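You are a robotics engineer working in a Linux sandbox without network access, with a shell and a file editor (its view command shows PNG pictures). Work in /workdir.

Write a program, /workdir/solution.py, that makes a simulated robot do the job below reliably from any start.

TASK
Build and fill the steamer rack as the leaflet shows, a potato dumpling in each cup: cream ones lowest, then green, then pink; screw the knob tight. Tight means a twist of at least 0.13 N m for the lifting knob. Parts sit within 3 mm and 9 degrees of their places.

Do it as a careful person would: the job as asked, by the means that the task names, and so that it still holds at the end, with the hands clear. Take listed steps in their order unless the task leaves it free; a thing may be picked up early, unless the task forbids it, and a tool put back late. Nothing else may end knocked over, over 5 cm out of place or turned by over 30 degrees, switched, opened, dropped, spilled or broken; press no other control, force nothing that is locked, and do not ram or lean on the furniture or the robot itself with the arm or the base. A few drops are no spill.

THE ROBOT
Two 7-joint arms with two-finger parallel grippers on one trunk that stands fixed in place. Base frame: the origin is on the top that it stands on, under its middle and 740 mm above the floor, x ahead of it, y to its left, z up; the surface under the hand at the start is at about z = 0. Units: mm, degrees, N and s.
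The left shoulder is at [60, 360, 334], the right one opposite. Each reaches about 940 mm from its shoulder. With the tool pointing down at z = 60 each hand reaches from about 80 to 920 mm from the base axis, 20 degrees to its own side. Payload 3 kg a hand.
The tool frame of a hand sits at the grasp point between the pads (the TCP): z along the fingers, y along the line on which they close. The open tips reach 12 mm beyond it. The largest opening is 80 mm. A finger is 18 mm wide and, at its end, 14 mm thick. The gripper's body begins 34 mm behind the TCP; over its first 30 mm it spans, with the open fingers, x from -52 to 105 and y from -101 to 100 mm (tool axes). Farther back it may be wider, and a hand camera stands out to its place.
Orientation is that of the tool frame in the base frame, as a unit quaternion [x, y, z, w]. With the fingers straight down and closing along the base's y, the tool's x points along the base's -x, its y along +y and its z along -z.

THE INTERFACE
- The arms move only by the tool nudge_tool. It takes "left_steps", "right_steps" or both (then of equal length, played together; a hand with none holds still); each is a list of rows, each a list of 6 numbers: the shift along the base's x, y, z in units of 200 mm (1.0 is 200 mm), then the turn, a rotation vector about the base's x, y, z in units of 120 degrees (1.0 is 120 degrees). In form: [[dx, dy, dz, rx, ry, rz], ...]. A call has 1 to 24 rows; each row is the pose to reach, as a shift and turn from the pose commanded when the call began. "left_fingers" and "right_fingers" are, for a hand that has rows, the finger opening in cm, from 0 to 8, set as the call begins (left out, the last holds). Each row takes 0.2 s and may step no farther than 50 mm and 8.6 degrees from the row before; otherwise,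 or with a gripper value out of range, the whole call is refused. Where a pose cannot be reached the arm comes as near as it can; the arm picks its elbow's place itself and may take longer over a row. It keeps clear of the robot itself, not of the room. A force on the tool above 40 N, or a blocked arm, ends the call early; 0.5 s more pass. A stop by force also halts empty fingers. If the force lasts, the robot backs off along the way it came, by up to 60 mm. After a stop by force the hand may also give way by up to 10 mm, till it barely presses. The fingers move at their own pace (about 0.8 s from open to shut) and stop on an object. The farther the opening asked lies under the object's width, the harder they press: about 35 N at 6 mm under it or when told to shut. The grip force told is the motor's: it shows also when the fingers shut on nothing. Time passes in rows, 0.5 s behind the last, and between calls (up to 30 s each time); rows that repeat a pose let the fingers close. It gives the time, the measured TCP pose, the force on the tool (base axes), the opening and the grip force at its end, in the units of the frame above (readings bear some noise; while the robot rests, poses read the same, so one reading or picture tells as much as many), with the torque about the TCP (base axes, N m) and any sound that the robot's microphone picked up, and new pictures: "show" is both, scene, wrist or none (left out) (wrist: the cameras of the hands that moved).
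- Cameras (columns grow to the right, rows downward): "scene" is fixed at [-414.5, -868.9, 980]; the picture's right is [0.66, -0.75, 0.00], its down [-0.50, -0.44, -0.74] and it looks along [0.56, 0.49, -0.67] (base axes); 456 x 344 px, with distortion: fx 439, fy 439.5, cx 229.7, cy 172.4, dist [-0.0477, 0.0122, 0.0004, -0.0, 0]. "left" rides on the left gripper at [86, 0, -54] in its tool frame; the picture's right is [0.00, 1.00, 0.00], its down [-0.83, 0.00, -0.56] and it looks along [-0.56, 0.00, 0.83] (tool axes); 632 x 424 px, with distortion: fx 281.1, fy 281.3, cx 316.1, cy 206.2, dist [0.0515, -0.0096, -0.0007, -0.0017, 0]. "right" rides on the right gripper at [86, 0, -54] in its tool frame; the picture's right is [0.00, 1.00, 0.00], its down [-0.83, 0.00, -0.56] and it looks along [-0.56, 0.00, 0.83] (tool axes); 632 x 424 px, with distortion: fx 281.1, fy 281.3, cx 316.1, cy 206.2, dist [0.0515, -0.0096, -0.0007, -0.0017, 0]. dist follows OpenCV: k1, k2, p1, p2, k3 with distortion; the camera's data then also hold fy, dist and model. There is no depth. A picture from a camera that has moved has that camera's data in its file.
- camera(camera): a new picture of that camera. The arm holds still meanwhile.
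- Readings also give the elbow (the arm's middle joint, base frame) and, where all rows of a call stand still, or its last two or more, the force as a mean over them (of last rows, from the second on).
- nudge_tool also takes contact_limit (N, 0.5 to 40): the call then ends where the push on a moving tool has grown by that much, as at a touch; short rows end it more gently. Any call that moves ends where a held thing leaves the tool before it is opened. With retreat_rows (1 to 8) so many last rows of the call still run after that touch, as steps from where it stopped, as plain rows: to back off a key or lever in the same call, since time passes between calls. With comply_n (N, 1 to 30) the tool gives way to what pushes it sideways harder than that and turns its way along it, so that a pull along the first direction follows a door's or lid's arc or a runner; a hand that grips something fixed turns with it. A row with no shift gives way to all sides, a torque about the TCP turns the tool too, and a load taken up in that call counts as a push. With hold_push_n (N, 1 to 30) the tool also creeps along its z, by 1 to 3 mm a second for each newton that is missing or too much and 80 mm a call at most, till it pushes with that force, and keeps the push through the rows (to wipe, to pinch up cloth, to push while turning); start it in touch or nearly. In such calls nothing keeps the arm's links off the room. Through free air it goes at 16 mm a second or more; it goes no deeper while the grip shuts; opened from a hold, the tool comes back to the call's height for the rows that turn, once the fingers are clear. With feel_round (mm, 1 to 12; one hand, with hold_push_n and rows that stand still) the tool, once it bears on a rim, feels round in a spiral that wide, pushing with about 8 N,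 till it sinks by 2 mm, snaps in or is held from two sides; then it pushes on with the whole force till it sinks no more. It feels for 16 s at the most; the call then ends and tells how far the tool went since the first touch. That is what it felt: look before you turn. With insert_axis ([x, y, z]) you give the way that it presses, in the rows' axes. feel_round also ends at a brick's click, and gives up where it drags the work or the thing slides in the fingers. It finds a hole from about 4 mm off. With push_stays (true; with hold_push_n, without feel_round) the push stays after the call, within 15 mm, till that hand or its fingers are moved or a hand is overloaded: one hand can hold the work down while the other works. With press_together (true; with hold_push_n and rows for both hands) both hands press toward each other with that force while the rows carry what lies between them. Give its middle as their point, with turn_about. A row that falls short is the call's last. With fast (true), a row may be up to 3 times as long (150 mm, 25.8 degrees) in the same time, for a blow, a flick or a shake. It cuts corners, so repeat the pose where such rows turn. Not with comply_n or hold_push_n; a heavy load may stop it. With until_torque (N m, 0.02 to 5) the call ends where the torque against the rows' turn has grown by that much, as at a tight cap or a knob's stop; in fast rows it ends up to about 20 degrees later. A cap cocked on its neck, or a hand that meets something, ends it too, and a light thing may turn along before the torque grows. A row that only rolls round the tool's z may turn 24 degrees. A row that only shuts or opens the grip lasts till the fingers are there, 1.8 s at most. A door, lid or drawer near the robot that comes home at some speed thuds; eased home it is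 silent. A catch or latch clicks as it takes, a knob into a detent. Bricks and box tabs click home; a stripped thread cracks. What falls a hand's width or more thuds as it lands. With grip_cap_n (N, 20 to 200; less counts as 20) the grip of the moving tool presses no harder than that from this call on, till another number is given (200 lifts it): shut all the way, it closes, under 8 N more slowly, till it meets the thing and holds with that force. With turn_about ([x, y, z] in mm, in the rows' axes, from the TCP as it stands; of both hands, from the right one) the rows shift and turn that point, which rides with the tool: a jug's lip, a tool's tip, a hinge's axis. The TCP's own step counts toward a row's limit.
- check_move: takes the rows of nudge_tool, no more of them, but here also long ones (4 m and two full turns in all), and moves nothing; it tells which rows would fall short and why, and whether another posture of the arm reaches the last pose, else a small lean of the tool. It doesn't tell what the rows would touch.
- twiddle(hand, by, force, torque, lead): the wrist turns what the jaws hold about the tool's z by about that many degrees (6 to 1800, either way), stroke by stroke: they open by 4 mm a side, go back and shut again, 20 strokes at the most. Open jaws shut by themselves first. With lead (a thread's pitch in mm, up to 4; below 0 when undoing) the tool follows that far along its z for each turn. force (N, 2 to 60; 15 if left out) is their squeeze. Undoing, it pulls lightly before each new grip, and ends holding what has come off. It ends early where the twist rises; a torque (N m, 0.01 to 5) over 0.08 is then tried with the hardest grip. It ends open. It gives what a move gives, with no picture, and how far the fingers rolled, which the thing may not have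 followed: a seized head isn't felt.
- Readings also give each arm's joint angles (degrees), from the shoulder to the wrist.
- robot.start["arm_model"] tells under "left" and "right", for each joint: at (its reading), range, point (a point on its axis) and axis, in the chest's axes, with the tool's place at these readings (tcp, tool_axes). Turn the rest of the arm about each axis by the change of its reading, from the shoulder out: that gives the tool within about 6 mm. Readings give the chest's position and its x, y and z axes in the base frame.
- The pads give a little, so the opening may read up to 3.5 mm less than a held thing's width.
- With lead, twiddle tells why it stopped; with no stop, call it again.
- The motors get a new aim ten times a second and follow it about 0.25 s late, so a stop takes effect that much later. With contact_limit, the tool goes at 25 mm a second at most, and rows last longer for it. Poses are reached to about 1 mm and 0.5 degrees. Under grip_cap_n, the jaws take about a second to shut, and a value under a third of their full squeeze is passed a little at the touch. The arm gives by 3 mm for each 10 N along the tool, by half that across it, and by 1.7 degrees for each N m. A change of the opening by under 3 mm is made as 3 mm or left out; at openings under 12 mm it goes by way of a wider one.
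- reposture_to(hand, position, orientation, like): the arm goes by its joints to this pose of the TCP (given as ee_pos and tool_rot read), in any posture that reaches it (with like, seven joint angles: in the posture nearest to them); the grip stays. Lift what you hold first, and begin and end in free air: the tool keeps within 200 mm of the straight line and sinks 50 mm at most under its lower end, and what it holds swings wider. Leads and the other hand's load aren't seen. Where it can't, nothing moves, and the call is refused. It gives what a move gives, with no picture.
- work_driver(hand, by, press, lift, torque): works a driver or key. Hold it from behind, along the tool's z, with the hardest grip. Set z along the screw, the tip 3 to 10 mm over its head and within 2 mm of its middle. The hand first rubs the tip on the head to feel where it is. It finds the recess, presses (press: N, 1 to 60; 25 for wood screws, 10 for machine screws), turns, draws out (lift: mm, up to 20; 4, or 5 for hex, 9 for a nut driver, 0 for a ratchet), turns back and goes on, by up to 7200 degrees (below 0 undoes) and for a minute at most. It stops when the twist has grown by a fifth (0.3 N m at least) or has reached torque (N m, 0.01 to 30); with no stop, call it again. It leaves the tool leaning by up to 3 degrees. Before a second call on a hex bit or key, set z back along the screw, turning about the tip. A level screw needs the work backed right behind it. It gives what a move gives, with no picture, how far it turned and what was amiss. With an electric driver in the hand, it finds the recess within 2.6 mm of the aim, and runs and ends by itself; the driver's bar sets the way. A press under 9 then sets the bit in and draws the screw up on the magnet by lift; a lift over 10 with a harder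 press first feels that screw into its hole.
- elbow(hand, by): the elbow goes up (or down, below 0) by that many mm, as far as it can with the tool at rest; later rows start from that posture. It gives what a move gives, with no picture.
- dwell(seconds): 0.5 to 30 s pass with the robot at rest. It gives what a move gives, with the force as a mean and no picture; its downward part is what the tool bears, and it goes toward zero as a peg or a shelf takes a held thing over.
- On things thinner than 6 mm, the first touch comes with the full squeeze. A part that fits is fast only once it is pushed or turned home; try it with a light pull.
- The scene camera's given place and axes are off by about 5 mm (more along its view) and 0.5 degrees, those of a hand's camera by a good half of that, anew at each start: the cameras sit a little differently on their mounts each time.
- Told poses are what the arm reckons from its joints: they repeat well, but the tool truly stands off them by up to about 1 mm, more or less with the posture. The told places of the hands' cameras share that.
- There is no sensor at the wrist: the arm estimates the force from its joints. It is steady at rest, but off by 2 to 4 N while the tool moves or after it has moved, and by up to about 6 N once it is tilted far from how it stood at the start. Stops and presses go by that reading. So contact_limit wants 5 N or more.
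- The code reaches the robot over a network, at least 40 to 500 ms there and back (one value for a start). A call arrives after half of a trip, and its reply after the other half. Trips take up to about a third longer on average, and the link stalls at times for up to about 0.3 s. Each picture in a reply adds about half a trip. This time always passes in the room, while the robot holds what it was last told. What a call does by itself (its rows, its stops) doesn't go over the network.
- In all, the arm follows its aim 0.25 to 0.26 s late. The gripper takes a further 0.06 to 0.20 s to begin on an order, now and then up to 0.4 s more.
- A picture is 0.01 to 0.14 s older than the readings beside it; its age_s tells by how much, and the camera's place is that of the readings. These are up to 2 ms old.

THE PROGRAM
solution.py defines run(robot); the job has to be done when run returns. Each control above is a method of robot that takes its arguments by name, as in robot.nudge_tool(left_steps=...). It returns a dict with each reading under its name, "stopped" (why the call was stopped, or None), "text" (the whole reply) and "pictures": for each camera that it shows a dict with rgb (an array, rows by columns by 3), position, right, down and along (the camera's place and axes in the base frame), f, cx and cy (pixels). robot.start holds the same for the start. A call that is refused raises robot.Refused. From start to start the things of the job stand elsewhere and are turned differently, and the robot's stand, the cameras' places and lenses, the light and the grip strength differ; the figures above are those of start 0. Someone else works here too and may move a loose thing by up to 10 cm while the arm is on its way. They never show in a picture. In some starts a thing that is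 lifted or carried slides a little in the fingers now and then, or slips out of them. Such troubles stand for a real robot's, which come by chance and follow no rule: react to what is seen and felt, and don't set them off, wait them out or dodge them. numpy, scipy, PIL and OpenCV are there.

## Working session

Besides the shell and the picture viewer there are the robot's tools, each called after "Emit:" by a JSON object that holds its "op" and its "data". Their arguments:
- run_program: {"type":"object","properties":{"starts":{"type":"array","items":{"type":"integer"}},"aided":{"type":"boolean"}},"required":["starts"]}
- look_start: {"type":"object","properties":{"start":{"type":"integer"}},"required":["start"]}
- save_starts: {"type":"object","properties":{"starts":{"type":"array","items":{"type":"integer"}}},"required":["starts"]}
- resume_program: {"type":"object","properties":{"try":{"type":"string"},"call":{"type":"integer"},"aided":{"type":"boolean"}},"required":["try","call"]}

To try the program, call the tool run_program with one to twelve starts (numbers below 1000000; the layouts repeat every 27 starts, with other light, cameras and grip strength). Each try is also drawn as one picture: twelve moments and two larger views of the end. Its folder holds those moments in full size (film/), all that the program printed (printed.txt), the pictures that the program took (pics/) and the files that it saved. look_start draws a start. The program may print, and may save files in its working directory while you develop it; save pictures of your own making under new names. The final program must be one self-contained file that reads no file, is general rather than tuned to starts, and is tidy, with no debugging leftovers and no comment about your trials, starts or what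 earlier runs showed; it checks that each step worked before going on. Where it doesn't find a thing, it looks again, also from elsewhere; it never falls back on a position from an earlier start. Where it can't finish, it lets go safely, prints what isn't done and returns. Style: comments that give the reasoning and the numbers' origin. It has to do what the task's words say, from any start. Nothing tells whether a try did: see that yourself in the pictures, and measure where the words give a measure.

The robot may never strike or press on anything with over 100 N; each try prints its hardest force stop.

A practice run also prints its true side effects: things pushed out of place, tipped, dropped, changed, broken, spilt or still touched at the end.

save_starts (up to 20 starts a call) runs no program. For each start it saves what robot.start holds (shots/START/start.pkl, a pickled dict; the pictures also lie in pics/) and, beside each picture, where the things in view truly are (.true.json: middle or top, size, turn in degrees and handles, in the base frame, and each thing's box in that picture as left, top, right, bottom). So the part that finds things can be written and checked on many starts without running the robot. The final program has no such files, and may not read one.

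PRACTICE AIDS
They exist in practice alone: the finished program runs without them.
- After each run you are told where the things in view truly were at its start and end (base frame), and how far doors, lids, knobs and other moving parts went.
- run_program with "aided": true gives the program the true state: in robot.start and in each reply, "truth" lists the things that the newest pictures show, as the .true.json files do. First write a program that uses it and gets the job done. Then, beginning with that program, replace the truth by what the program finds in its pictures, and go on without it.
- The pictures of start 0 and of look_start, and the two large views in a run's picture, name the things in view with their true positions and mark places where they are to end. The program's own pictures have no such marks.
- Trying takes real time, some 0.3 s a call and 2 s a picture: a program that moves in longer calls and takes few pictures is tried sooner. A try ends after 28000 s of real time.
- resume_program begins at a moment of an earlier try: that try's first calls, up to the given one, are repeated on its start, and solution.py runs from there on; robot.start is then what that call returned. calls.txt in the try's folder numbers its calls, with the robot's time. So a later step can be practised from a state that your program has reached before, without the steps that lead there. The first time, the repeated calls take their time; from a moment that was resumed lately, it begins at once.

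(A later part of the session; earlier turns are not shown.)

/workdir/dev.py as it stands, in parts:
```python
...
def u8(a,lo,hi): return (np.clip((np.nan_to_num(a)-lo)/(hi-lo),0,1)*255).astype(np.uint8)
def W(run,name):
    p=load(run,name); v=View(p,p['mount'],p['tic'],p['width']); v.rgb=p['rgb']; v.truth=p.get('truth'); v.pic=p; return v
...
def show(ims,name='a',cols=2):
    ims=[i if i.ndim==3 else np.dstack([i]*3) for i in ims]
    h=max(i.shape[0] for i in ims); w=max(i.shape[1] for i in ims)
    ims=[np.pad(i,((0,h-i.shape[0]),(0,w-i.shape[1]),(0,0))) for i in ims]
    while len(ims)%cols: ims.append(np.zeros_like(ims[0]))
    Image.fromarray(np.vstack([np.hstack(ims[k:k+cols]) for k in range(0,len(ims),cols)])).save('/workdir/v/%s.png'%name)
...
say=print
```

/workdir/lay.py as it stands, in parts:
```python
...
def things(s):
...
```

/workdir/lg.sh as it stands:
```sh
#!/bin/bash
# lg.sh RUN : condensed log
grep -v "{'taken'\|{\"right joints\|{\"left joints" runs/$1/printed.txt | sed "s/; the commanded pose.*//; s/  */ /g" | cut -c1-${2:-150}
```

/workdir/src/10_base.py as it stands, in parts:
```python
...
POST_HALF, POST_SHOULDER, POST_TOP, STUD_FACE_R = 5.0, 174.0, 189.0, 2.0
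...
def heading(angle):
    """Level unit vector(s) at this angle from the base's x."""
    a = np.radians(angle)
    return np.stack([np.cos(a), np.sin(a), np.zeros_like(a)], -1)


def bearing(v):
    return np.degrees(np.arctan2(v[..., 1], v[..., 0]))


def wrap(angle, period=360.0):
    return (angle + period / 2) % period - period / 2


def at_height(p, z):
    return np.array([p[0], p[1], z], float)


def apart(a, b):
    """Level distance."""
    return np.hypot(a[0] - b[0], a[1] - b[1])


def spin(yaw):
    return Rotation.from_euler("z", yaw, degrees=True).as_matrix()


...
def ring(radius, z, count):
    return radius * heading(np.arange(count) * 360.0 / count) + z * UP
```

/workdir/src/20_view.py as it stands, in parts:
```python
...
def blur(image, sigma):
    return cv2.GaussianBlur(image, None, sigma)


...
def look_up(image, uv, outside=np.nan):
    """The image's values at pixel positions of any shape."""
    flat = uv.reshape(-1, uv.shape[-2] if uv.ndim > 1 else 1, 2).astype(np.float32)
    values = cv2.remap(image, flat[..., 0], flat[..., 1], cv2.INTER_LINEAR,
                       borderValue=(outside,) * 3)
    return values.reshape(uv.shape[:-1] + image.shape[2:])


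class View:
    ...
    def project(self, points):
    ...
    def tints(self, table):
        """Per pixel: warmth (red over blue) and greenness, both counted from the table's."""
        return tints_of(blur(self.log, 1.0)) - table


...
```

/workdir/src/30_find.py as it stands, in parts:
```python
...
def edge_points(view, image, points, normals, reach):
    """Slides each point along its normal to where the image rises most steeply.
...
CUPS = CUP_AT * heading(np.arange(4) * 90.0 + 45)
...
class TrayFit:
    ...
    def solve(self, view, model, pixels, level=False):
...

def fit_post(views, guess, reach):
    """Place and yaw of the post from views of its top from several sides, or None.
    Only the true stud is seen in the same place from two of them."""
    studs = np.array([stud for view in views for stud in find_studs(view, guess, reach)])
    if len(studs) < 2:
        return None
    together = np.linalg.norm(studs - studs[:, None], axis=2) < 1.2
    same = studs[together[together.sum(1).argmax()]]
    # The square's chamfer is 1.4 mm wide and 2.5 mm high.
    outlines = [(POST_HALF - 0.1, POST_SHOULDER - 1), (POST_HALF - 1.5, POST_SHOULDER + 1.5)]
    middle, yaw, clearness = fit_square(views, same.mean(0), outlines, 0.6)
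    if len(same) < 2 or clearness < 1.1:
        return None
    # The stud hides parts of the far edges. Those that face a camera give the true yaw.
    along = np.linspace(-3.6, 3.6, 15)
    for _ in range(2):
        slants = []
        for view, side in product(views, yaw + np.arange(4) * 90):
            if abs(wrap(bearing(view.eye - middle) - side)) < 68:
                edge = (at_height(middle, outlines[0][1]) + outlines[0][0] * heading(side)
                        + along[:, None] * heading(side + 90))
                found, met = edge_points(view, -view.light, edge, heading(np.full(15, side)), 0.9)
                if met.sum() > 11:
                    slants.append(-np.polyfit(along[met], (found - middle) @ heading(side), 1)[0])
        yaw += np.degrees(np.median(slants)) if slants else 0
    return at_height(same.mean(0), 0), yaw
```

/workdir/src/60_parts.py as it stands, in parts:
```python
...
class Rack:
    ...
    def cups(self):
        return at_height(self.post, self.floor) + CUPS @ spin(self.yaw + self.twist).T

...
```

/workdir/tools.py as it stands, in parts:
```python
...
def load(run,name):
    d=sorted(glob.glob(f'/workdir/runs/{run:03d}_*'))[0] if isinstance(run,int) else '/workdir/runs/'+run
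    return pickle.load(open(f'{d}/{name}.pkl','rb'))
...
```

View /workdir/v/a.png

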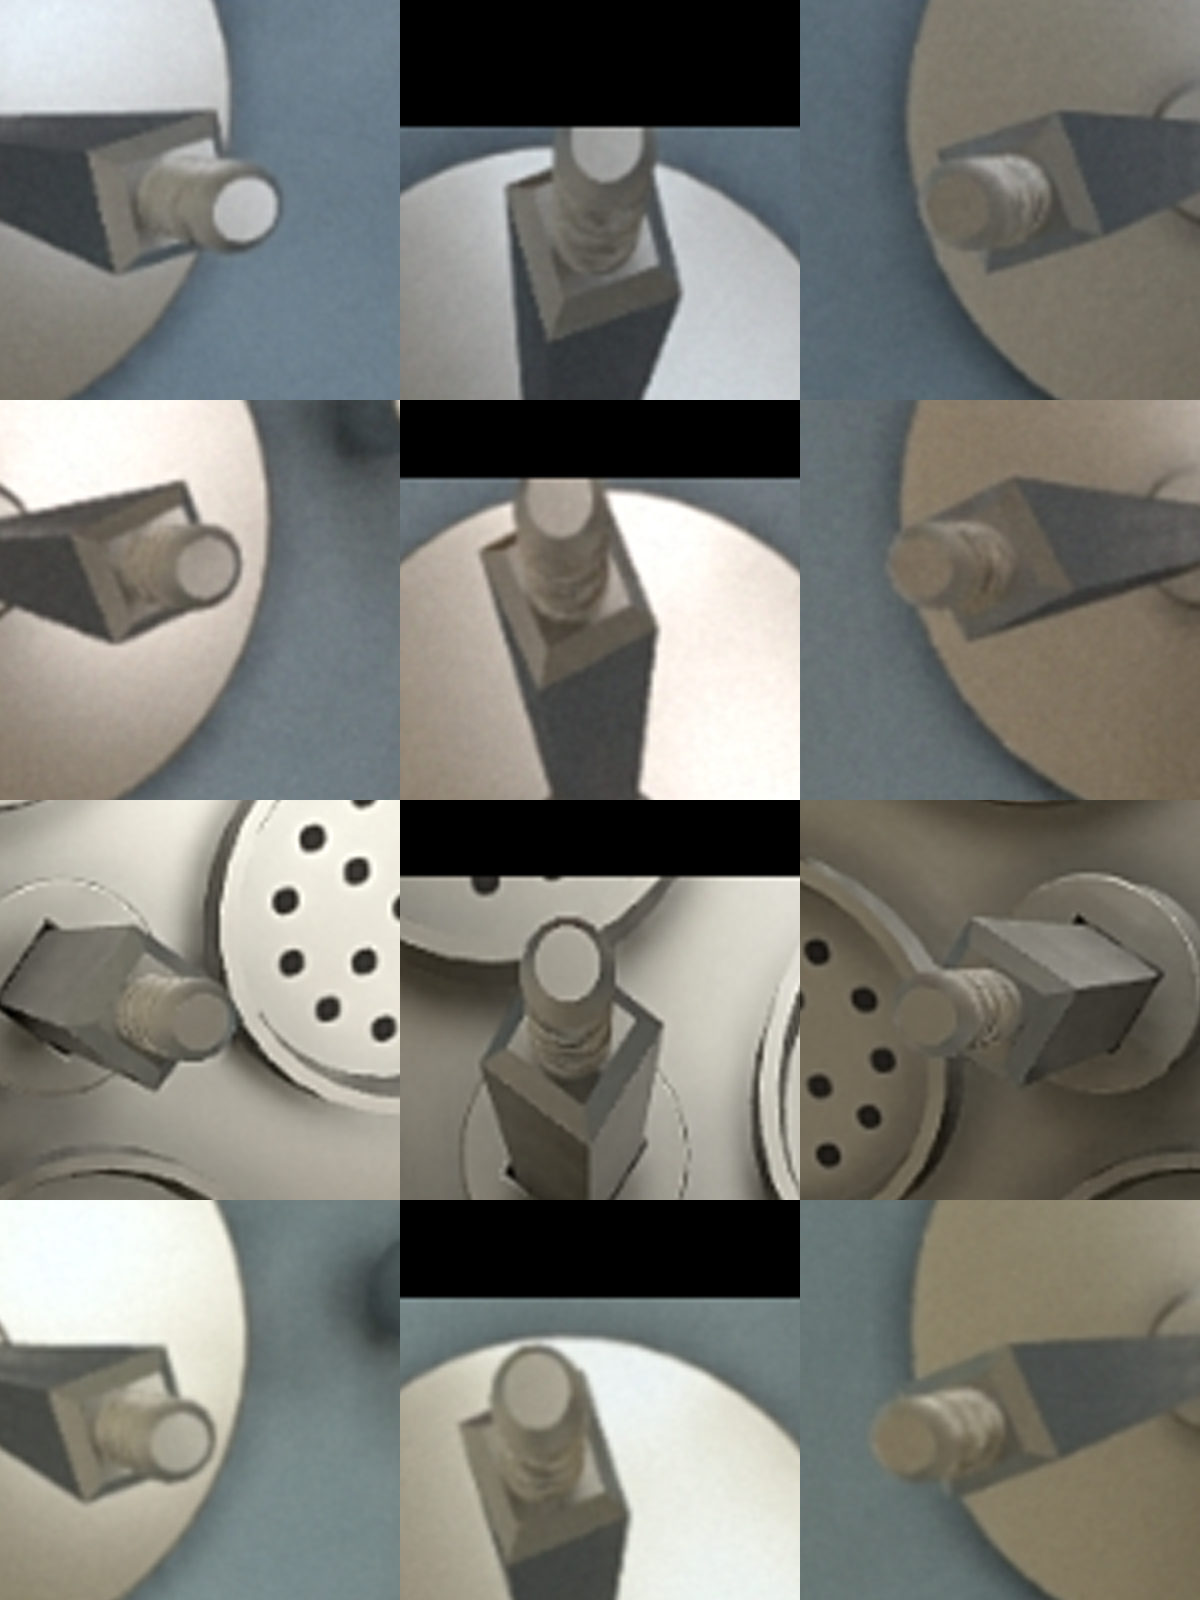

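```bash
cd /workdir
cat > t9.py <<'E'
from dev import *
import time
from lay import things
def post_edges(yaw, lowest):
    """The edges of the post's top as pairs of ends. The square's chamfer is 1.4 mm wide and
    2.5 mm high; long edges come in halves, since what lies behind them may change."""
    rings = [ring(half * np.sqrt(2), z, 4) @ spin(yaw + 45).T for half, z in
             ((POST_HALF, lowest), (POST_HALF, POST_SHOULDER - 1), (POST_HALF - 1.4, POST_SHOULDER + 1.5))]
    long = [(rings[0], rings[1])] + [(r, np.roll(r, 1, 0)) for r in rings[1:]]
    face = ring(STUD_FACE_R * 1.03, POST_TOP, 8)
    pairs = [(end, (a + b) / 2) for a, b in long for end in (a, b)]
    return np.vstack([np.stack(pair, 1) for pair in pairs + [rings[1:], (face, np.roll(face, 1, 0))]])

def fit_post2(views, guess, reach, seat):
    slopes = [np.gradient(blur(view.log, 1.0), axis=(1, 0)) for view in views]
    along = np.linspace(0.1, 0.9, 5)[:, None]
    def strength(centre, shifts, yaw):
        edges, total, count = post_edges(yaw, max(seat + 2, 140)), 0, 0
        for view, (du, dv) in zip(views, slopes):
            middle, eye = edges.mean(1), view.eye - centre
            sight = middle + np.linspace(0.02, 0.5, 49)[:, None, None] * (eye - middle)
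            local = sight @ spin(yaw)
            hidden = (((abs(local[..., :2]).max(-1) < POST_HALF - 0.2) & (sight[..., 2] < POST_SHOULDER - 1))
                      | ((np.hypot(sight[..., 0], sight[..., 1]) < 3.3) & (sight[..., 2] < POST_TOP - 1))).any(0)
            ends = view.project(centre + shifts[:, None, None] + edges[~hidden])
            way = ends[..., 1:, :] - ends[..., :1, :]
            uv = ends[..., :1, :] + along * way
            way = way / np.linalg.norm(way, axis=-1, keepdims=True)
            uv = uv.reshape(len(shifts), -1, 2)
            across = (look_up(du, uv, 0).reshape(*way.shape[:2], 5, 3) * way[..., 1:] - look_up(dv, uv, 0).reshape(*way.shape[:2], 5, 3) * way[..., :1]).mean(2)
            total = total + np.sqrt(np.linalg.norm(across, axis=-1)).sum(1); count += (~hidden).sum()
        return total / count
    grid = np.stack(np.meshgrid(*[np.linspace(-1, 1, 29)] * 2, [0]), -1).reshape(-1, 3)
    centre, yaws, out = at_height(guess, 0), np.arange(0, 90, 5.0), []
    for span, g, turn in ((reach, grid, 3.0), (0.6, grid.reshape(29, 29, 3)[::4, ::4].reshape(-1, 3), 0.8), (0.12, grid.reshape(29, 29, 3)[::7, ::7].reshape(-1, 3), 0)):
        scores = np.array([strength(centre, span * g, yaw) for yaw in yaws])
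        k, place = np.unravel_index(scores.argmax(), scores.shape)
        if span == reach:
            far = (np.linalg.norm(span * (g - g[place]), axis=1) > 1.5)[None] | (abs(wrap(yaws - yaws[k], 90)) > 20)[:, None]
            rival, typical = scores[far].max(), np.median(scores)
        centre, yaw = centre + span * g[place], yaws[k]
        yaws = yaw + turn * np.linspace(-1, 1, 13)
    return centre, yaw, scores.max() / rival, scores.max() / typical

def triples(run):
    fs = sorted(glob.glob('runs/%s/[0-9][0-9][0-9].pkl' % run)); P = [pickle.load(open(f, 'rb')) for f in fs]
    E = np.array([p['position'] for p in P]); out = []
    for k in range(len(P) - 2):
        e = E[k:k + 3]
        if np.ptp(e[:, 2]) < 2 and 255 < e[0, 2] < 285 and abs(apart(e[0], e[1]) - 42.9) < 2.5 and abs(apart(e[1], e[2]) - 42.9) < 2.5:
            out.append([os.path.basename(f)[:-4] for f in fs[k:k + 3]])
    return out
if __name__ == '__main__':
  for run in ('022_start29', '028_start30', '028_start37', '028_start38', '028_start53'):
    foot = things(int(run.split('start')[1]) % 27)[1]; print(run, 'truth', foot)
    for ns in triples(run):
        vs = [W(run, n) for n in ns]; e = [v.eye for v in vs]
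        A = 2 * (np.array(e[1:])[:, :2] - e[0][:2]); b = (np.array(e[1:])[:, :2] ** 2).sum(1) - (e[0][:2] ** 2).sum(); p = at_height(np.linalg.solve(A, b), 0)
        old = fit_post(vs, p, 20); t = time.time()
        new = fit_post2(vs, p, 7, 24)
        print(ns[0], 'old', old and (old[0][:2], round(old[1] % 90, 1)), 'new', new[0][:2], np.round([new[1] % 90, new[2], new[3]], 2), round(time.time() - t, 1))
E
python t9.py
```

```text
022_start29 truth (array([ 348., -232.,    0.]), -95.0)
007 old (array([ 348.61, -232.58]), np.float64(84.9)) new [ 348.58 -232.6 ] [84.2   1.35  2.18] 0.8
011 old (array([ 395.9 , -216.91]), np.float64(23.2)) new [ 395.84 -216.82] [23.5   1.37  2.22] 0.8
014 old (array([ 395.77, -216.78]), np.float64(22.8)) new [ 395.74 -216.72] [24.63  1.37  2.18] 0.8
050 old (array([ 395.84, -217.12]), np.float64(23.2)) new [ 395.73 -217.01] [23.8   1.23  1.78] 0.9
086 old (array([ 396.01, -216.84]), np.float64(22.8)) new [ 395.89 -216.87] [23.8   1.31  1.86] 0.8
125 old (array([ 395.86, -216.82]), np.float64(22.7)) new [ 395.79 -216.77] [25.4   1.13  1.57] 0.7
028_start30 truth (array([ 379., -217.,    0.]), -109.0)
007 old (array([ 378.73, -215.71]), np.float64(70.8)) new [ 378.6  -215.65] [70.3   1.54  2.59] 0.7
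011 old (array([ 377.09, -204.47]), np.float64(26.0)) new [ 377.04 -204.5 ] [25.87  1.45  2.4 ] 0.7
014 old (array([ 377.17, -204.24]), np.float64(25.5)) new [ 377.2 -204.3] [26.1   1.43  2.34] 0.7
035 old (array([ 377.02, -204.31]), np.float64(25.6)) new [ 377.02 -204.35] [26.9   1.43  1.91] 0.8
048 old (array([ 377.09, -204.42]), np.float64(25.9)) new [ 377.08 -204.43] [26.77  1.37  1.88] 0.7
056 old (array([ 377.01, -204.31]), np.float64(25.5)) new [ 377.03 -204.32] [28.13  1.29  1.79] 0.7
064 old (array([ 377.05, -204.29]), np.float64(25.4)) new [ 377.06 -204.3 ] [27.03  1.39  1.89] 0.7
076 old (array([ 377.08, -204.32]), np.float64(25.3)) new [ 377.04 -204.33] [26.23  1.32  1.86] 0.7
087 old (array([ 377.15, -204.31]), np.float64(25.5)) new [ 377.21 -204.29] [25.73  1.38  1.83] 0.7
100 old (array([ 376.97, -204.3 ]), np.float64(25.7)) new [ 376.99 -204.33] [26.13  1.34  1.86] 0.8
109 old (array([ 376.99, -204.19]), np.float64(26.6)) new [ 377.   -204.22] [27.5   1.35  1.92] 0.8
139 old (array([ 377.03, -204.48]), np.float64(25.7)) new [ 377.03 -204.45] [25.87  1.39  2.04] 0.7
151 old (array([ 376.96, -204.55]), np.float64(25.8)) new [ 376.97 -204.56] [25.5   1.43  2.04] 0.8
169 old (array([ 377.02, -204.31]), np.float64(25.6)) new [ 377.01 -204.32] [25.87  1.32  2.01] 0.8
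182 old (array([ 376.95, -204.4 ]), np.float64(25.9)) new [ 376.83 -204.31] [26.    1.48  2.05] 0.8
190 old None new [ 376.84 -204.28] [26.37  1.46  1.91] 0.8
197 old (array([ 377.05, -204.37]), np.float64(25.7)) new [ 377.04 -204.32] [26.03  1.52  2.08] 0.7
205 old (array([ 377.04, -204.21]), np.float64(25.9)) new [ 377.02 -204.23] [26.73  1.45  2.01] 0.7
213 old (array([ 377.04, -204.52]), np.float64(25.6)) new [ 377.04 -204.47] [25.67  1.53  2.1 ] 0.7
028_start37 truth (array([ 396., -215.,    0.]), -102.0)
007 old None new [ 396.73 -213.63] [77.73  1.42  2.39] 0.8
016 old None new [ 396.4  -213.51] [77.1   1.42  2.38] 0.8
025 old None new [ 396.58 -213.87] [77.87  1.4   2.37] 0.7
034 old (array([ 396.61, -213.53]), np.float64(77.6)) new [ 396.53 -213.53] [77.7   1.4   2.44] 0.7
038 old (array([ 389.2 , -199.75]), np.float64(26.1)) new [ 389.13 -199.69] [27.13  1.38  2.37] 0.7
041 old None new [ 389.13 -199.8 ] [26.5   1.39  2.32] 0.8
048 old (array([ 389.16, -199.81]), np.float64(26.3)) new [ 389.1  -199.79] [26.87  1.37  2.47] 0.7
052 old None new [ 389.09 -199.86] [26.33  1.36  2.34] 0.7
059 old (array([ 389.17, -199.68]), np.float64(25.9)) new [ 389.06 -199.71] [27.13  1.32  2.39] 0.7
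063 old None new [ 388.99 -199.75] [26.37  1.4   2.38] 0.8
028_start38 truth (array([ 333., -199.,    0.]), -94.0)
007 old (array([ 331.91, -197.19]), np.float64(85.9)) new [ 331.93 -197.15] [85.73  1.43  2.48] 0.8
011 old (array([ 361.95, -193.14]), np.float64(29.0)) new [ 361.99 -193.17] [29.6   1.44  2.37] 0.8
014 old (array([ 362.05, -192.84]), np.float64(29.3)) new [ 362.02 -192.84] [29.63  1.45  2.32] 0.7
039 old (array([ 362.03, -193.09]), np.float64(29.0)) new [ 362.09 -193.04] [31.    1.37  1.81] 0.7
058 old (array([ 362.04, -193.17]), np.float64(29.1)) new [ 362.13 -193.13] [31.27  1.34  1.82] 0.8
067 old (array([ 362.07, -193.08]), np.float64(29.3)) new [ 362.07 -193.11] [31.    1.27  1.74] 0.8
076 old (array([ 362.04, -193.17]), np.float64(29.0)) new [ 362.12 -193.19] [30.87  1.38  1.83] 0.8
085 old (array([ 361.95, -193.04]), np.float64(29.5)) new [ 361.96 -193.02] [31.17  1.35  1.82] 0.8
093 old (array([ 361.93, -193.  ]), np.float64(29.3)) new [ 362.01 -192.97] [30.5   1.32  1.84] 0.7
028_start53 truth (array([ 329., -200.,    0.]), -90.0)
007 old (array([ 327.72, -199.47]), np.float64(89.7)) new [ 327.71 -199.58] [89.33  1.46  2.23] 0.7
011 old None new [ 378.45 -184.33] [29.27  1.42  2.18] 0.7
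018 old (array([ 378.22, -184.22]), np.float64(29.2)) new [ 378.22 -184.22] [30.27  1.35  2.18] 0.8
022 old (array([ 378.28, -184.3 ]), np.float64(28.8)) new [ 378.27 -184.33] [29.87  1.42  2.24] 0.7
059 old (array([ 378.1 , -184.36]), np.float64(29.0)) new [ 378.07 -184.37] [29.77  1.31  1.79] 0.8
096 old (array([ 378.31, -184.34]), np.float64(29.2)) new [ 378.34 -184.24] [28.5   1.3   1.81] 0.8
133 old (array([ 378.21, -184.19]), np.float64(28.5)) new [ 378.12 -184.23] [27.8   1.24  1.67] 0.7
```

```bash
cd /workdir; cat > t10.py <<'E'
from t9 import *
rng=np.random.default_rng(0)
for run,seats in (('022_start29',(24,24,24,70,116,162)),('028_start53',(24,24,24,24,70,116,162)),('028_start30',None)):
    T=triples(run)
    for k,ns in enumerate(T if seats else T[8:16:2]):
        vs = [W(run, n) for n in ns]; e = [v.eye for v in vs]
        A = 2 * (np.array(e[1:])[:, :2] - e[0][:2]); b = (np.array(e[1:])[:, :2] ** 2).sum(1) - (e[0][:2] ** 2).sum(); p = at_height(np.linalg.solve(A, b), 0)
        seat=seats[k] if seats else 70
        c=fit_post2(vs,p,7,seat); s='%s %s good %.2f %.2f |'%(run,ns[0],c[2],c[3])
        for d in (9.5,12,16,25,45):
            r=fit_post2(vs,c[0]+d*heading(rng.uniform(0,360)),7,seat); s+=' %.2f %.2f (%.0f)|'%(r[2],r[3],apart(r[0],c[0]))
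        print(s)
E
python t10.py
```

```text
022_start29 007 good 1.35 2.18 | 1.39 2.99 (0)| 1.11 1.97 (9)| 1.02 1.78 (11)| 1.18 1.59 (19)| 1.02 1.61 (38)|
022_start29 011 good 1.37 2.22 | 1.37 2.39 (0)| 1.09 2.11 (3)| 1.02 2.23 (9)| 1.05 1.86 (17)| 1.03 1.36 (54)|
022_start29 014 good 1.37 2.18 | 1.05 1.80 (2)| 1.03 1.65 (6)| 1.07 1.88 (8)| 1.13 1.47 (18)| 1.01 2.38 (39)|
022_start29 050 good 1.23 1.78 | 1.13 1.48 (1)| 1.08 1.46 (9)| 1.04 1.48 (10)| 0.99 1.43 (18)| 1.04 1.58 (42)|
022_start29 086 good 1.31 1.86 | 1.00 1.32 (14)| 1.02 1.36 (10)| 1.07 1.66 (9)| 1.03 1.69 (15)| 1.09 2.69 (35)|
022_start29 125 good 1.17 1.62 | 1.14 1.67 (0)| 1.09 1.40 (9)| 0.99 1.29 (13)| 1.05 1.48 (19)| 1.04 2.15 (43)|
028_start53 007 good 1.46 2.23 | 1.13 2.26 (2)| 1.01 1.68 (4)| 1.07 1.66 (10)| 1.00 1.42 (25)| 1.13 1.67 (42)|
028_start53 011 good 1.42 2.18 | 1.02 1.60 (5)| 1.03 1.71 (6)| 1.00 1.80 (10)| 1.03 1.61 (16)| 1.06 1.35 (41)|
028_start53 018 good 1.35 2.18 | 1.02 2.00 (4)| 1.10 1.85 (4)| 1.08 2.44 (7)| 1.00 1.52 (34)| 1.03 1.39 (41)|
028_start53 022 good 1.42 2.24 | 1.44 2.79 (0)| 1.02 1.54 (5)| 1.03 2.48 (6)| 1.16 1.65 (20)| 1.08 1.80 (44)|
028_start53 059 good 1.31 1.79 | 0.98 1.54 (2)| 1.07 1.39 (6)| 1.09 1.77 (6)| 1.08 1.38 (24)| 1.05 1.49 (38)|
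028_start53 096 good 1.30 1.81 | 1.35 1.79 (0)| 1.05 1.51 (13)| 1.07 1.59 (9)| 1.04 1.40 (23)| 1.08 1.53 (37)|
028_start53 133 good 1.21 1.67 | 1.15 1.55 (0)| 1.06 1.38 (5)| 1.08 1.42 (17)| 1.06 1.65 (17)| 1.05 1.75 (38)|
028_start30 087 good 1.38 1.83 | 1.03 1.48 (5)| 1.02 1.40 (13)| 1.05 1.57 (15)| 1.05 1.58 (27)| 1.07 1.75 (37)|
028_start30 109 good 1.35 1.92 | 1.34 2.26 (0)| 1.02 1.52 (4)| 1.04 1.56 (14)| 1.02 1.47 (18)| 1.01 2.20 (43)|
028_start30 151 good 1.43 2.04 | 1.07 1.44 (9)| 1.01 1.45 (4)| 1.02 1.54 (11)| 1.06 1.56 (21)| 1.05 1.58 (37)|
028_start30 182 good 1.48 2.05 | 1.02 1.49 (4)| 1.03 1.42 (18)| 1.02 1.56 (15)| 1.03 1.41 (23)| 1.14 1.71 (37)|
```

```bash
cd /workdir; python - <<'E'
s=open('src/30_find.py').read()
i=s.index('def fit_post(views, guess, reach):')
new='''def post_edges(yaw, lowest):
    """The edges of the post's top as pairs of ends. The square's chamfer is 1.4 mm wide and
    2.5 mm high; long edges come in halves, since what lies behind them may change."""
    squares = [ring(half * np.sqrt(2), z, 4) @ spin(yaw + 45).T for half, z in (
        (POST_HALF, lowest), (POST_HALF, POST_SHOULDER - 1), (POST_HALF - 1.4, POST_SHOULDER + 1.5))]
    long = [squares[:2]] + [(square, np.roll(square, 1, 0)) for square in squares[1:]]
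    halves = [(end, (a + b) / 2) for a, b in long for end in (a, b)]
    face = ring(STUD_FACE_R, POST_TOP, 8)
    return np.vstack([np.stack(pair, 1)
                      for pair in halves + [squares[1:], (face, np.roll(face, 1, 0))]])


def post_strength(view, centres, yaws, lowest):
    """For each yaw and centre, how well the post's edges show."""
    du, dv = np.gradient(blur(view.log, 1.0), axis=(1, 0))
    scores = []
    for yaw in yaws:
        edges = post_edges(yaw, lowest)
        middles, eye = edges.mean(1), view.eye - centres.mean(0)
        sight = (middles + np.linspace(0.02, 0.5, 49)[:, None, None] * (eye - middles)) @ spin(yaw)
        x, y, z = np.moveaxis(abs(sight), 2, 0)
        hidden = (((np.maximum(x, y) < POST_HALF - 0.2) & (z < POST_SHOULDER - 1))
                  | ((np.hypot(x, y) < 3.3) & (z < POST_TOP - 1))).any(0)
        a, b = np.moveaxis(view.project(centres[:, None, None] + edges[~hidden]), 2, 0)
        way = (b - a) / np.linalg.norm(b - a, axis=2, keepdims=True)
        across = np.mean([look_up(du, uv, 0) * way[..., 1:] - look_up(dv, uv, 0) * way[..., :1]
                          for uv in np.linspace(a, b, 11)[1::2]], axis=0)
        scores.append(np.sqrt(np.linalg.norm(across, axis=2)).mean(1))
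    return np.array(scores)


def fit_post(views, guess, seat):
    """Place and yaw of the post within 8 mm of the guess, from views of its top from several
    sides, or None. Only the true post is seen in the same place from two of them."""
    centre, yaws = at_height(guess, 0), np.arange(0, 90, 5.0)
    for span, count in ((8.0, 33), (0.5, 11)):
        steps = np.linspace(-span, span, count)
        centres = centre + np.stack(np.meshgrid(steps, steps, [0]), -1).reshape(-1, 3)
        scores = np.array([post_strength(view, centres, yaws, max(seat + 2, 140)) for view in views])
        turn, place = np.unravel_index(scores.sum(0).argmax(), scores.shape[1:])
        centre, yaw = centres[place], yaws[turn]
        alone = np.linalg.norm(centres[scores[:, turn].argmax(1)] - centre, axis=1)
        if span == 8.0: say('   alone', alone)
        if np.sum(alone < 0.8) < 2:
            return None
        yaws = yaw + np.arange(-3, 3.1, 0.5)
    # The long, clear edges that face a camera give the truest yaw.
    along = np.linspace(-3.6, 3.6, 15)
    for _ in range(2):
        slants = []
        for view, side in product(views, yaw + np.arange(4) * 90):
            if abs(wrap(bearing(view.eye - centre) - side)) < 68:
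                edge = (at_height(centre, POST_SHOULDER - 1) + (POST_HALF - 0.1) * heading(side)
                        + along[:, None] * heading(side + 90))
                found, met = edge_points(view, -view.light, edge, heading(np.full(15, side)), 0.9)
                if met.sum() > 11:
                    slants.append(-np.polyfit(along[met], (found - centre) @ heading(side), 1)[0])
        yaw += np.degrees(np.median(slants)) if slants else 0
    return centre, yaw
'''
open('src/30_find.py','w').write(s[:i]+new)
E
cat > t10.py <<'E'
from t9 import *
import dev
rng=np.random.default_rng(1)
log=[]
dev.say=lambda *a: log.append(a[1])
for run,seats in (('022_start29',(24,24,24,70,116,162)),('028_start53',(24,24,24,24,70,116,162)),('028_start30',None),('028_start37',None),('028_start38',None)):
    T=triples(run)
    for k,ns in enumerate(T if seats else T[::3]):
        vs = [W(run, n) for n in ns]; e = [v.eye for v in vs]
        A = 2 * (np.array(e[1:])[:, :2] - e[0][:2]); b = (np.array(e[1:])[:, :2] ** 2).sum(1) - (e[0][:2] ** 2).sum(); p = at_height(np.linalg.solve(A, b), 0)
        seat=seats[k] if seats else 70
        c=fit_post(vs,p,seat); s='%s %s %s %.1f %s |'%(run,ns[0],c[0][:2],c[1]%90,log[-1].round(1))
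        for d in (9.5,11,13,16,25,45):
            r=fit_post(vs,c[0]+d*heading(rng.uniform(0,360)),seat); s+=' -' if r is None else ' (%.1f)'%(apart(r[0],c[0]))
        print(s)
E
python t10.py
```

```text
022_start29 007 [ 348.56 -232.6 ] 84.9 [0.  0.  0.5] | (1.3) - - - - -
022_start29 011 [ 395.84 -216.79] 23.2 [0.5 0.  0. ] | (0.1) (0.8) (4.7) (9.3) - -
022_start29 014 [ 395.75 -216.72] 23.1 [0.  0.  0.7] | (0.1) (2.8) (7.6) - - -
022_start29 050 [ 395.85 -217.16] 23.0 [0.5 0.5 8.6] | - (6.4) - - - (36.8)
022_start29 086 [ 395.89 -216.82] 22.6 [0.5 0.7 0.5] | - - - - - -
022_start29 125 [ 395.79 -216.76] 22.8 [0.5 0.  4.5] | - (0.0) - - - -
028_start53 007 [ 327.73 -199.6 ] 89.7 [0.  0.  0.5] | (0.7) - - - (13.4) -
028_start53 011 [ 378.45 -184.31] 29.1 [0.5 0.  0. ] | (0.0) - - (8.9) (18.4) (37.4)
028_start53 018 [ 378.21 -184.19] 29.2 [0. 0. 0.] | (0.0) - (3.9) - (16.7) -
028_start53 022 [ 378.29 -184.35] 29.1 [0. 0. 0.] | (0.4) (1.2) - (9.9) - -
028_start53 059 [ 378.02 -184.37] 28.9 [0.  0.  4.7] | - - - - - (39.0)
028_start53 096 [ 378.25 -184.29] 29.1 [0.  0.  0.7] | - (0.1) - - - -
028_start53 133 [ 378.15 -184.19] 28.5 [0.  0.  4.1] | (0.1) - - - (26.7) -
028_start30 007 [ 378.6  -215.62] 70.9 [0.  0.  0.7] | (0.0) (0.1) (4.9) - - -
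028_start30 035 [ 377.02 -204.35] 25.4 [0.5 0.  0.5] | (0.1) - - - - -
028_start30 064 [ 377.06 -204.35] 25.3 [0.  0.5 5.7] | - - - - (27.3) -
028_start30 100 [ 376.94 -204.38] 25.7 [9.6 0.5 0.5] | (0.1) - - - - -
028_start30 151 [ 376.92 -204.56] 25.9 [0.  0.  0.5] | (0.0) (0.0) - - - -
028_start30 190 [ 376.83 -204.32] 25.6 [0.5 0.5 0. ] | - - - - - -
028_start30 213 [ 376.99 -204.46] 25.6 [0.  0.5 0.5] | - (0.0) - - - -
028_start37 007 [ 396.75 -213.58] 77.4 [0.  0.  0.7] | (0.0) (1.2) - - - -
028_start37 034 [ 396.53 -213.57] 77.8 [0.5 0.  0. ] | (0.1) - (4.5) (7.3) - -
028_start37 048 [ 389.07 -199.71] 26.4 [0. 0. 0.] | - (3.8) - - - -
028_start37 063 [ 389.04 -199.7 ] 26.1 [0.5 0.  0.5] | (0.3) - - (7.9) - -
028_start38 007 [ 331.93 -197.18] 86.0 [0. 0. 0.] | - - (4.7) - - -
028_start38 039 [ 362.11 -193.04] 28.8 [0. 0. 0.] | - - - - - -
028_start38 076 [ 362.11 -193.17] 29.2 [0.  0.5 0. ] | - - - - - -
```

```bash
cd /workdir; ./lg.sh 028_start38 170 | sed -n '38,100p' | grep -v "rings\|stud\|wiggled" | cut -c1-140; cat > t10.py <<'E'
from dev import *
show([W(r,n).rgb for r,n in (('028_start30','081'),('028_start30','082'),('028_start38','053'),('028_start38','062'))])
E
python t10.py
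```

```text
 in hand [1.56 2.03 0. ] [0. 0. 0.]
 in hand [-0.27 -1.05 0. ] [0. 0. 0.]
 rack [ 1.02 -0.07 0. ]
 in hand [-0.14 0.34 0. ] [0. 0. 0.]
 cup cream 1.52
# 3 cream call 139 pic 33 t 217.2 cpu 18
 margins [7.61 7.4 7.28]
 plan 2 [ 237.79 -479.85 10. ] [ 238.26 -480.24 33.22 -40. -35. 0. ] [ 349.06 -239.57 64.49 -65. -35. 0. ]
 seen cream [ 238.94 -479.6 10. ] [1.15 0.25 0. ] 0.0
 ! 146 nudge_tool 233.7 {'stopped': 'stopped in row 3 (right hand): the held thing left the tool
 grip [ 239.41 -479.99 33.22 -40. -35. 0. ] [ 0.29 -0.41 -0.22] 30.2 16.9
Looking again: the fingers missed the cream dumpling
# 4 cream call 146 pic 34 t 233.7 cpu 22
 post [0.33 0.3 0. ] -0.48
 cup cream 0.45
# 5 cream call 169 pic 41 t 265.4 cpu 27
 margins [5.69 7.69 7.39]
 plan 2 [ 384.41 -614.04 10. ] [ 383.91 -613.69 33.06 -35. -25. 0. ] [ 348.49 -238.05 64.18 -65. -25. 0. ]
 seen cream [ 385.87 -613.42 10. ] [1.46 0.62 0. ] 0.0
 grip [ 385.37 -613.07 33.06 -35. -25. 0. ] [0.33 0.37 0.24] 35.0 2.6
 in hand [0.71 1.88 0. ] [0. 0. 0.]
 in hand [ 0.49 -0.84 0. ] [0. 0. 0.]
 rack [-0.04 -0.72 0. ]
 in hand [0.17 0.54 0. ] [0. 0. 0.]
 cup cream 2.2
# 6 cream call 192 pic 46 t 304.9 cpu 31
 margins [5.69 7.39]
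 plan 0 [ 311.88 -614.98 10. ] [ 311.38 -614.63 33.06 -35. -25. 0. ] [ 375.57 -148.15 64.18 115. -25. 0. ]
 seen cream [ 313.19 -614. 10. ] [1.31 0.98 0. ] 0.0
 grip [ 312.7 -613.66 33.06 -35. -25. 0. ] [ 0.6 -0.14 -0.56] 35.0 2.9
 in hand [2.2 2.91 0. ] [0. 0. 0.]
 in hand [1.17 1.28 0. ] [0. 0. 0.]
 rack [2.44 0.61 0. ]
 in hand [ 0.27 -1.01 0. ] [0. 0. 0.]
 cup cream 2.13
 cup cream 0.69
 cup cream 2.25
# 7 cream call 213 pic 51 t 341.4 cpu 34
 margins [5.57]
 plan 1 [ 237.9 -480.25 10. ] [ 238.95 -479.37 33.14 40. -40. 0. ] [ 315.74 -178.69 64.48 125. -40. 0. ]
 seen cream [ 238.41 -479.07 10. ] [0.51 1.18 0. ] 0.0
 grip [ 239.46 -478.18 33.14 40. -40. 0. ] [0.04 0.28 0.46] 35.0 2.9
Looking again: the cream dumpling is not in the fingers as it was
# 8 cream call 223 pic 53 t 359.1 cpu 36
 post [ 0. -0.07 0. ] 0.18
 cup cream 2.78
 cup cream 0.99
 cup cream 2.18
# 9 cream call 248 pic 60 t 395.4 cpu 40
 margins [4.49]
 plan 1 [ 237.76 -479.22 10. ] [ 237.3 -478.83 33.06 -40. -25. 0. ] [ 316.79 -180.56 64.18 120. -25. 0. ]
 seen cream [ 238.41 -478.99 10. ] [0.65 0.23 0. ] 0.0
 ! 258 nudge_tool 415.9 {'stopped': 'stopped in row 3 (right hand): the held thing left the tool
 grip [ 237.95 -478.6 33.06 -40. -25. 0. ] [-0.25 -0.2 0.04] 34.2 2.7
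Looking again: the cream dumpling is not in the fingers as it was
# 10 cream call 260 pic 62 t 417.8 cpu 42
 post [0.05 0.08 0. ] 0.34
 cup cream 2.86
 cup cream 1.02
 cup cream 2.02
# 11 cream call 286 pic 69 t 454.1 cpu 47
 margins [3.51]
 plan 1 [ 237.23 -479.58 10. ] [ 236.97 -479.03 33.06 -65. -25. 0. ] [ 316.76 -180.75 64.18 120. -25. 0. ]
```

View /workdir/v/a.png

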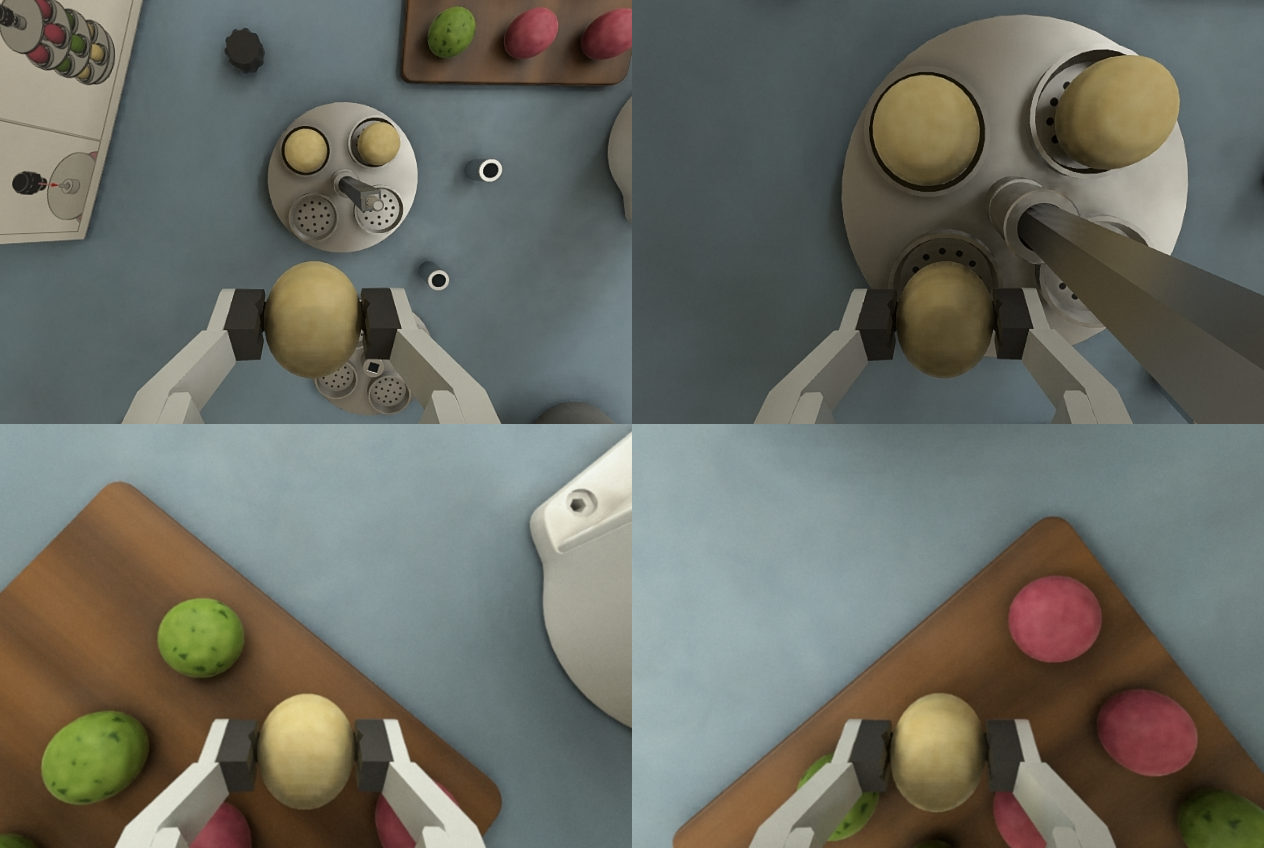

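```bash
cd /workdir; ./lg.sh 028_start30 150 | grep -v "rings\|stud\|wiggled\|margins" | awk '/pic 7[0-9] /{p=1} p{print} /pic 9[0-9] /{exit}' | head -30; cat > t10.py <<'E'
from dev import *
ims=[]
for r,n in (('028_start30','082'),('028_start38','053'),('028_start38','062')):
    v=W(r,n); table=pickle.load(open('runs/%s/state01.pkl'%r,'rb'))['table']
    t=v.tints(table); w,g=t[...,0],t[...,1]
    m=(w > 0.48) & (g > 0.025) & (g < 0.22)
    ims+=[a[200:,180:460] for a in (v.rgb,u8(w,0,1.2),u8(g,-0.1,0.2),u8(m*v.free,0,1))]
show(ims,cols=4)
E
python t10.py
```

```text
# 12 cream call 276 pic 71 t 489.9 cpu 56
 plan 2 [-118.83 -255.48 10. ] [-119.39 -255.22 33.22 155. -35. 0. ] [ 331.97 -188.19 64.49 120. -35. 0. ]
Looking again: there is no clear way
# 13 cream call 277 pic 71 t 494.1 cpu 63
 post [ 0.03 -0.04 0. ] -0.28
 cup cream 2.04
 cup cream 2.0
# 14 cream call 299 pic 78 t 532.5 cpu 68
 plan 1 [ 323.16 -581.75 10. ] [ 322.59 -581.54 33.06 -20. -25. 0. ] [ 393.06 -160.2 64.18 110. -25. 0. ]
 seen cream [ 324.58 -581.86 10. ] [ 1.41 -0.11 0. ] 0.0
 grip [ 324.01 -581.65 33.06 -20. -25. 0. ] [ 0.19 -0.95 0.04] 35.4 4.0
 in hand [0.24 0.89 0. ] [0. 0. 0.]
 in hand [0.66 0.89 0. ] [0. 0. 0.]
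 rack [ 1.1 -0.35 0. ]
Looking again: the cream dumpling is not in the fingers as it was
# 15 cream call 314 pic 82 t 564.4 cpu 71
 post [0.07 0.01 0. ] 0.12
 cup cream 1.29
 cup cream 2.23
# 16 cream call 341 pic 89 t 610.6 cpu 75
 plan 1 [ 323.26 -581.67 10. ] [ 322.69 -581.46 33.06 -20. -25. 0. ] [ 392.3 -159.88 64.18 30. -25. 0. ]
 seen cream [ 324.49 -581.76 10. ] [ 1.23 -0.09 0. ] 0.0
 grip [ 323.92 -581.55 33.06 -20. -25. 0. ] [ 0.68 -0.35 0.44] 35.5 4.1
 in hand [0.29 1.41 0. ] [0. 0. 0.]
 in hand [ 0.8 -0.47 0. ] [0. 0. 0.]
 rack [ 0.08 -0.77 0. ]
 in hand [-0.4 -0.22 0. ] [0. 0. 0.]
 cup cream 0.54
 cup cream 2.14
# 17 cream call 362 pic 94 t 652.5 cpu 78
```

View /workdir/v/a.png

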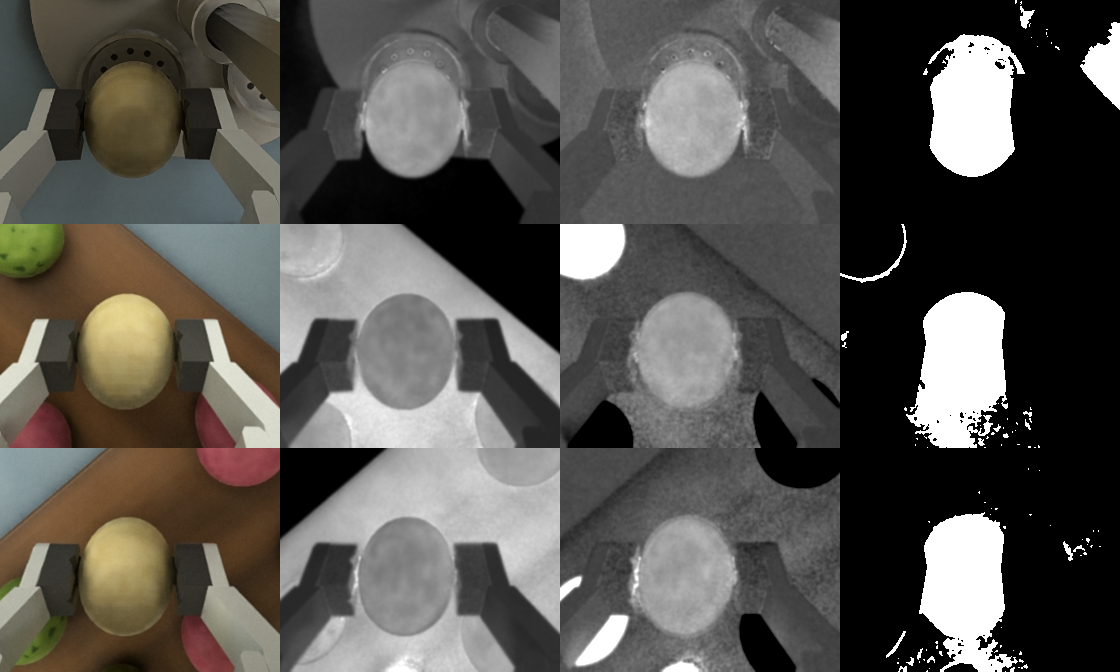

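```bash
cd /workdir; ls runs/028_start53 | grep -v pkl; cat > t10.py <<'E'
from dev import *
run='022_start29'
fs=sorted(glob.glob('runs/%s/[0-9][0-9][0-9].pkl' % run))
last={}
for f in fs:
    p=pickle.load(open(f,'rb'))
    for t in p['truth'] or []:
        last[t['name'],t.get('id',None), tuple(np.round(np.array(t['centre'])/15).astype(int))]=(f,t)
p=pickle.load(open(fs[-3],'rb')); print(p['truth'][0].keys())
for n in (47,83,122):
    T=pickle.load(open(fs[n],'rb'))['truth']
    trays=[t for t in T if 'tray' in t['name'] and t['centre'][2]>20]
    tr=max(trays,key=lambda t:t['centre'][2]); cups=np.array(tr['centre'])+CUPS@spin(tr['yaw']).T
    print(n,tr['centre'],tr['yaw'])
    for t in T:
        if 'dumpling' in t['name'] and abs(t['centre'][2]-tr['centre'][2]-9)<5:
            c=cups[np.argmin([apart(t['centre'],c) for c in cups])]; print('   ',t['name'],np.array(t['centre'])-c,t['tilt'])
E
python t10.py
```

```text
calls.txt
film
film.png
pics
printed.txt
solution.py
dict_keys(['name', 'centre', 'size', 'yaw', 'tilt', 'foot_top_z'])
47 [395.0, -216.0, 33.0] -160.0
    plain dumpling [ 1.03 -0.04  9.  ] 0
    plain dumpling [-0.03 -0.96  9.  ] 0
    plain dumpling [ 0.96 -2.03  9.  ] 0
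83 [395.0, -216.0, 79.0] -156.0
    spinach dumpling [0.99 0.25 8.  ] 0
    spinach dumpling [ 0.25 -1.99  9.  ] 0
    spinach dumpling [-0.25 -1.01  9.  ] 0
122 [395.0, -216.0, 79.0] -156.0
    spinach dumpling [0.99 0.25 9.  ] 0
    spinach dumpling [ 0.25 -1.99  9.  ] 0
    spinach dumpling [ 0.01 -2.25  8.  ] 0
    spinach dumpling [-0.25 -1.01  9.  ] 0
```

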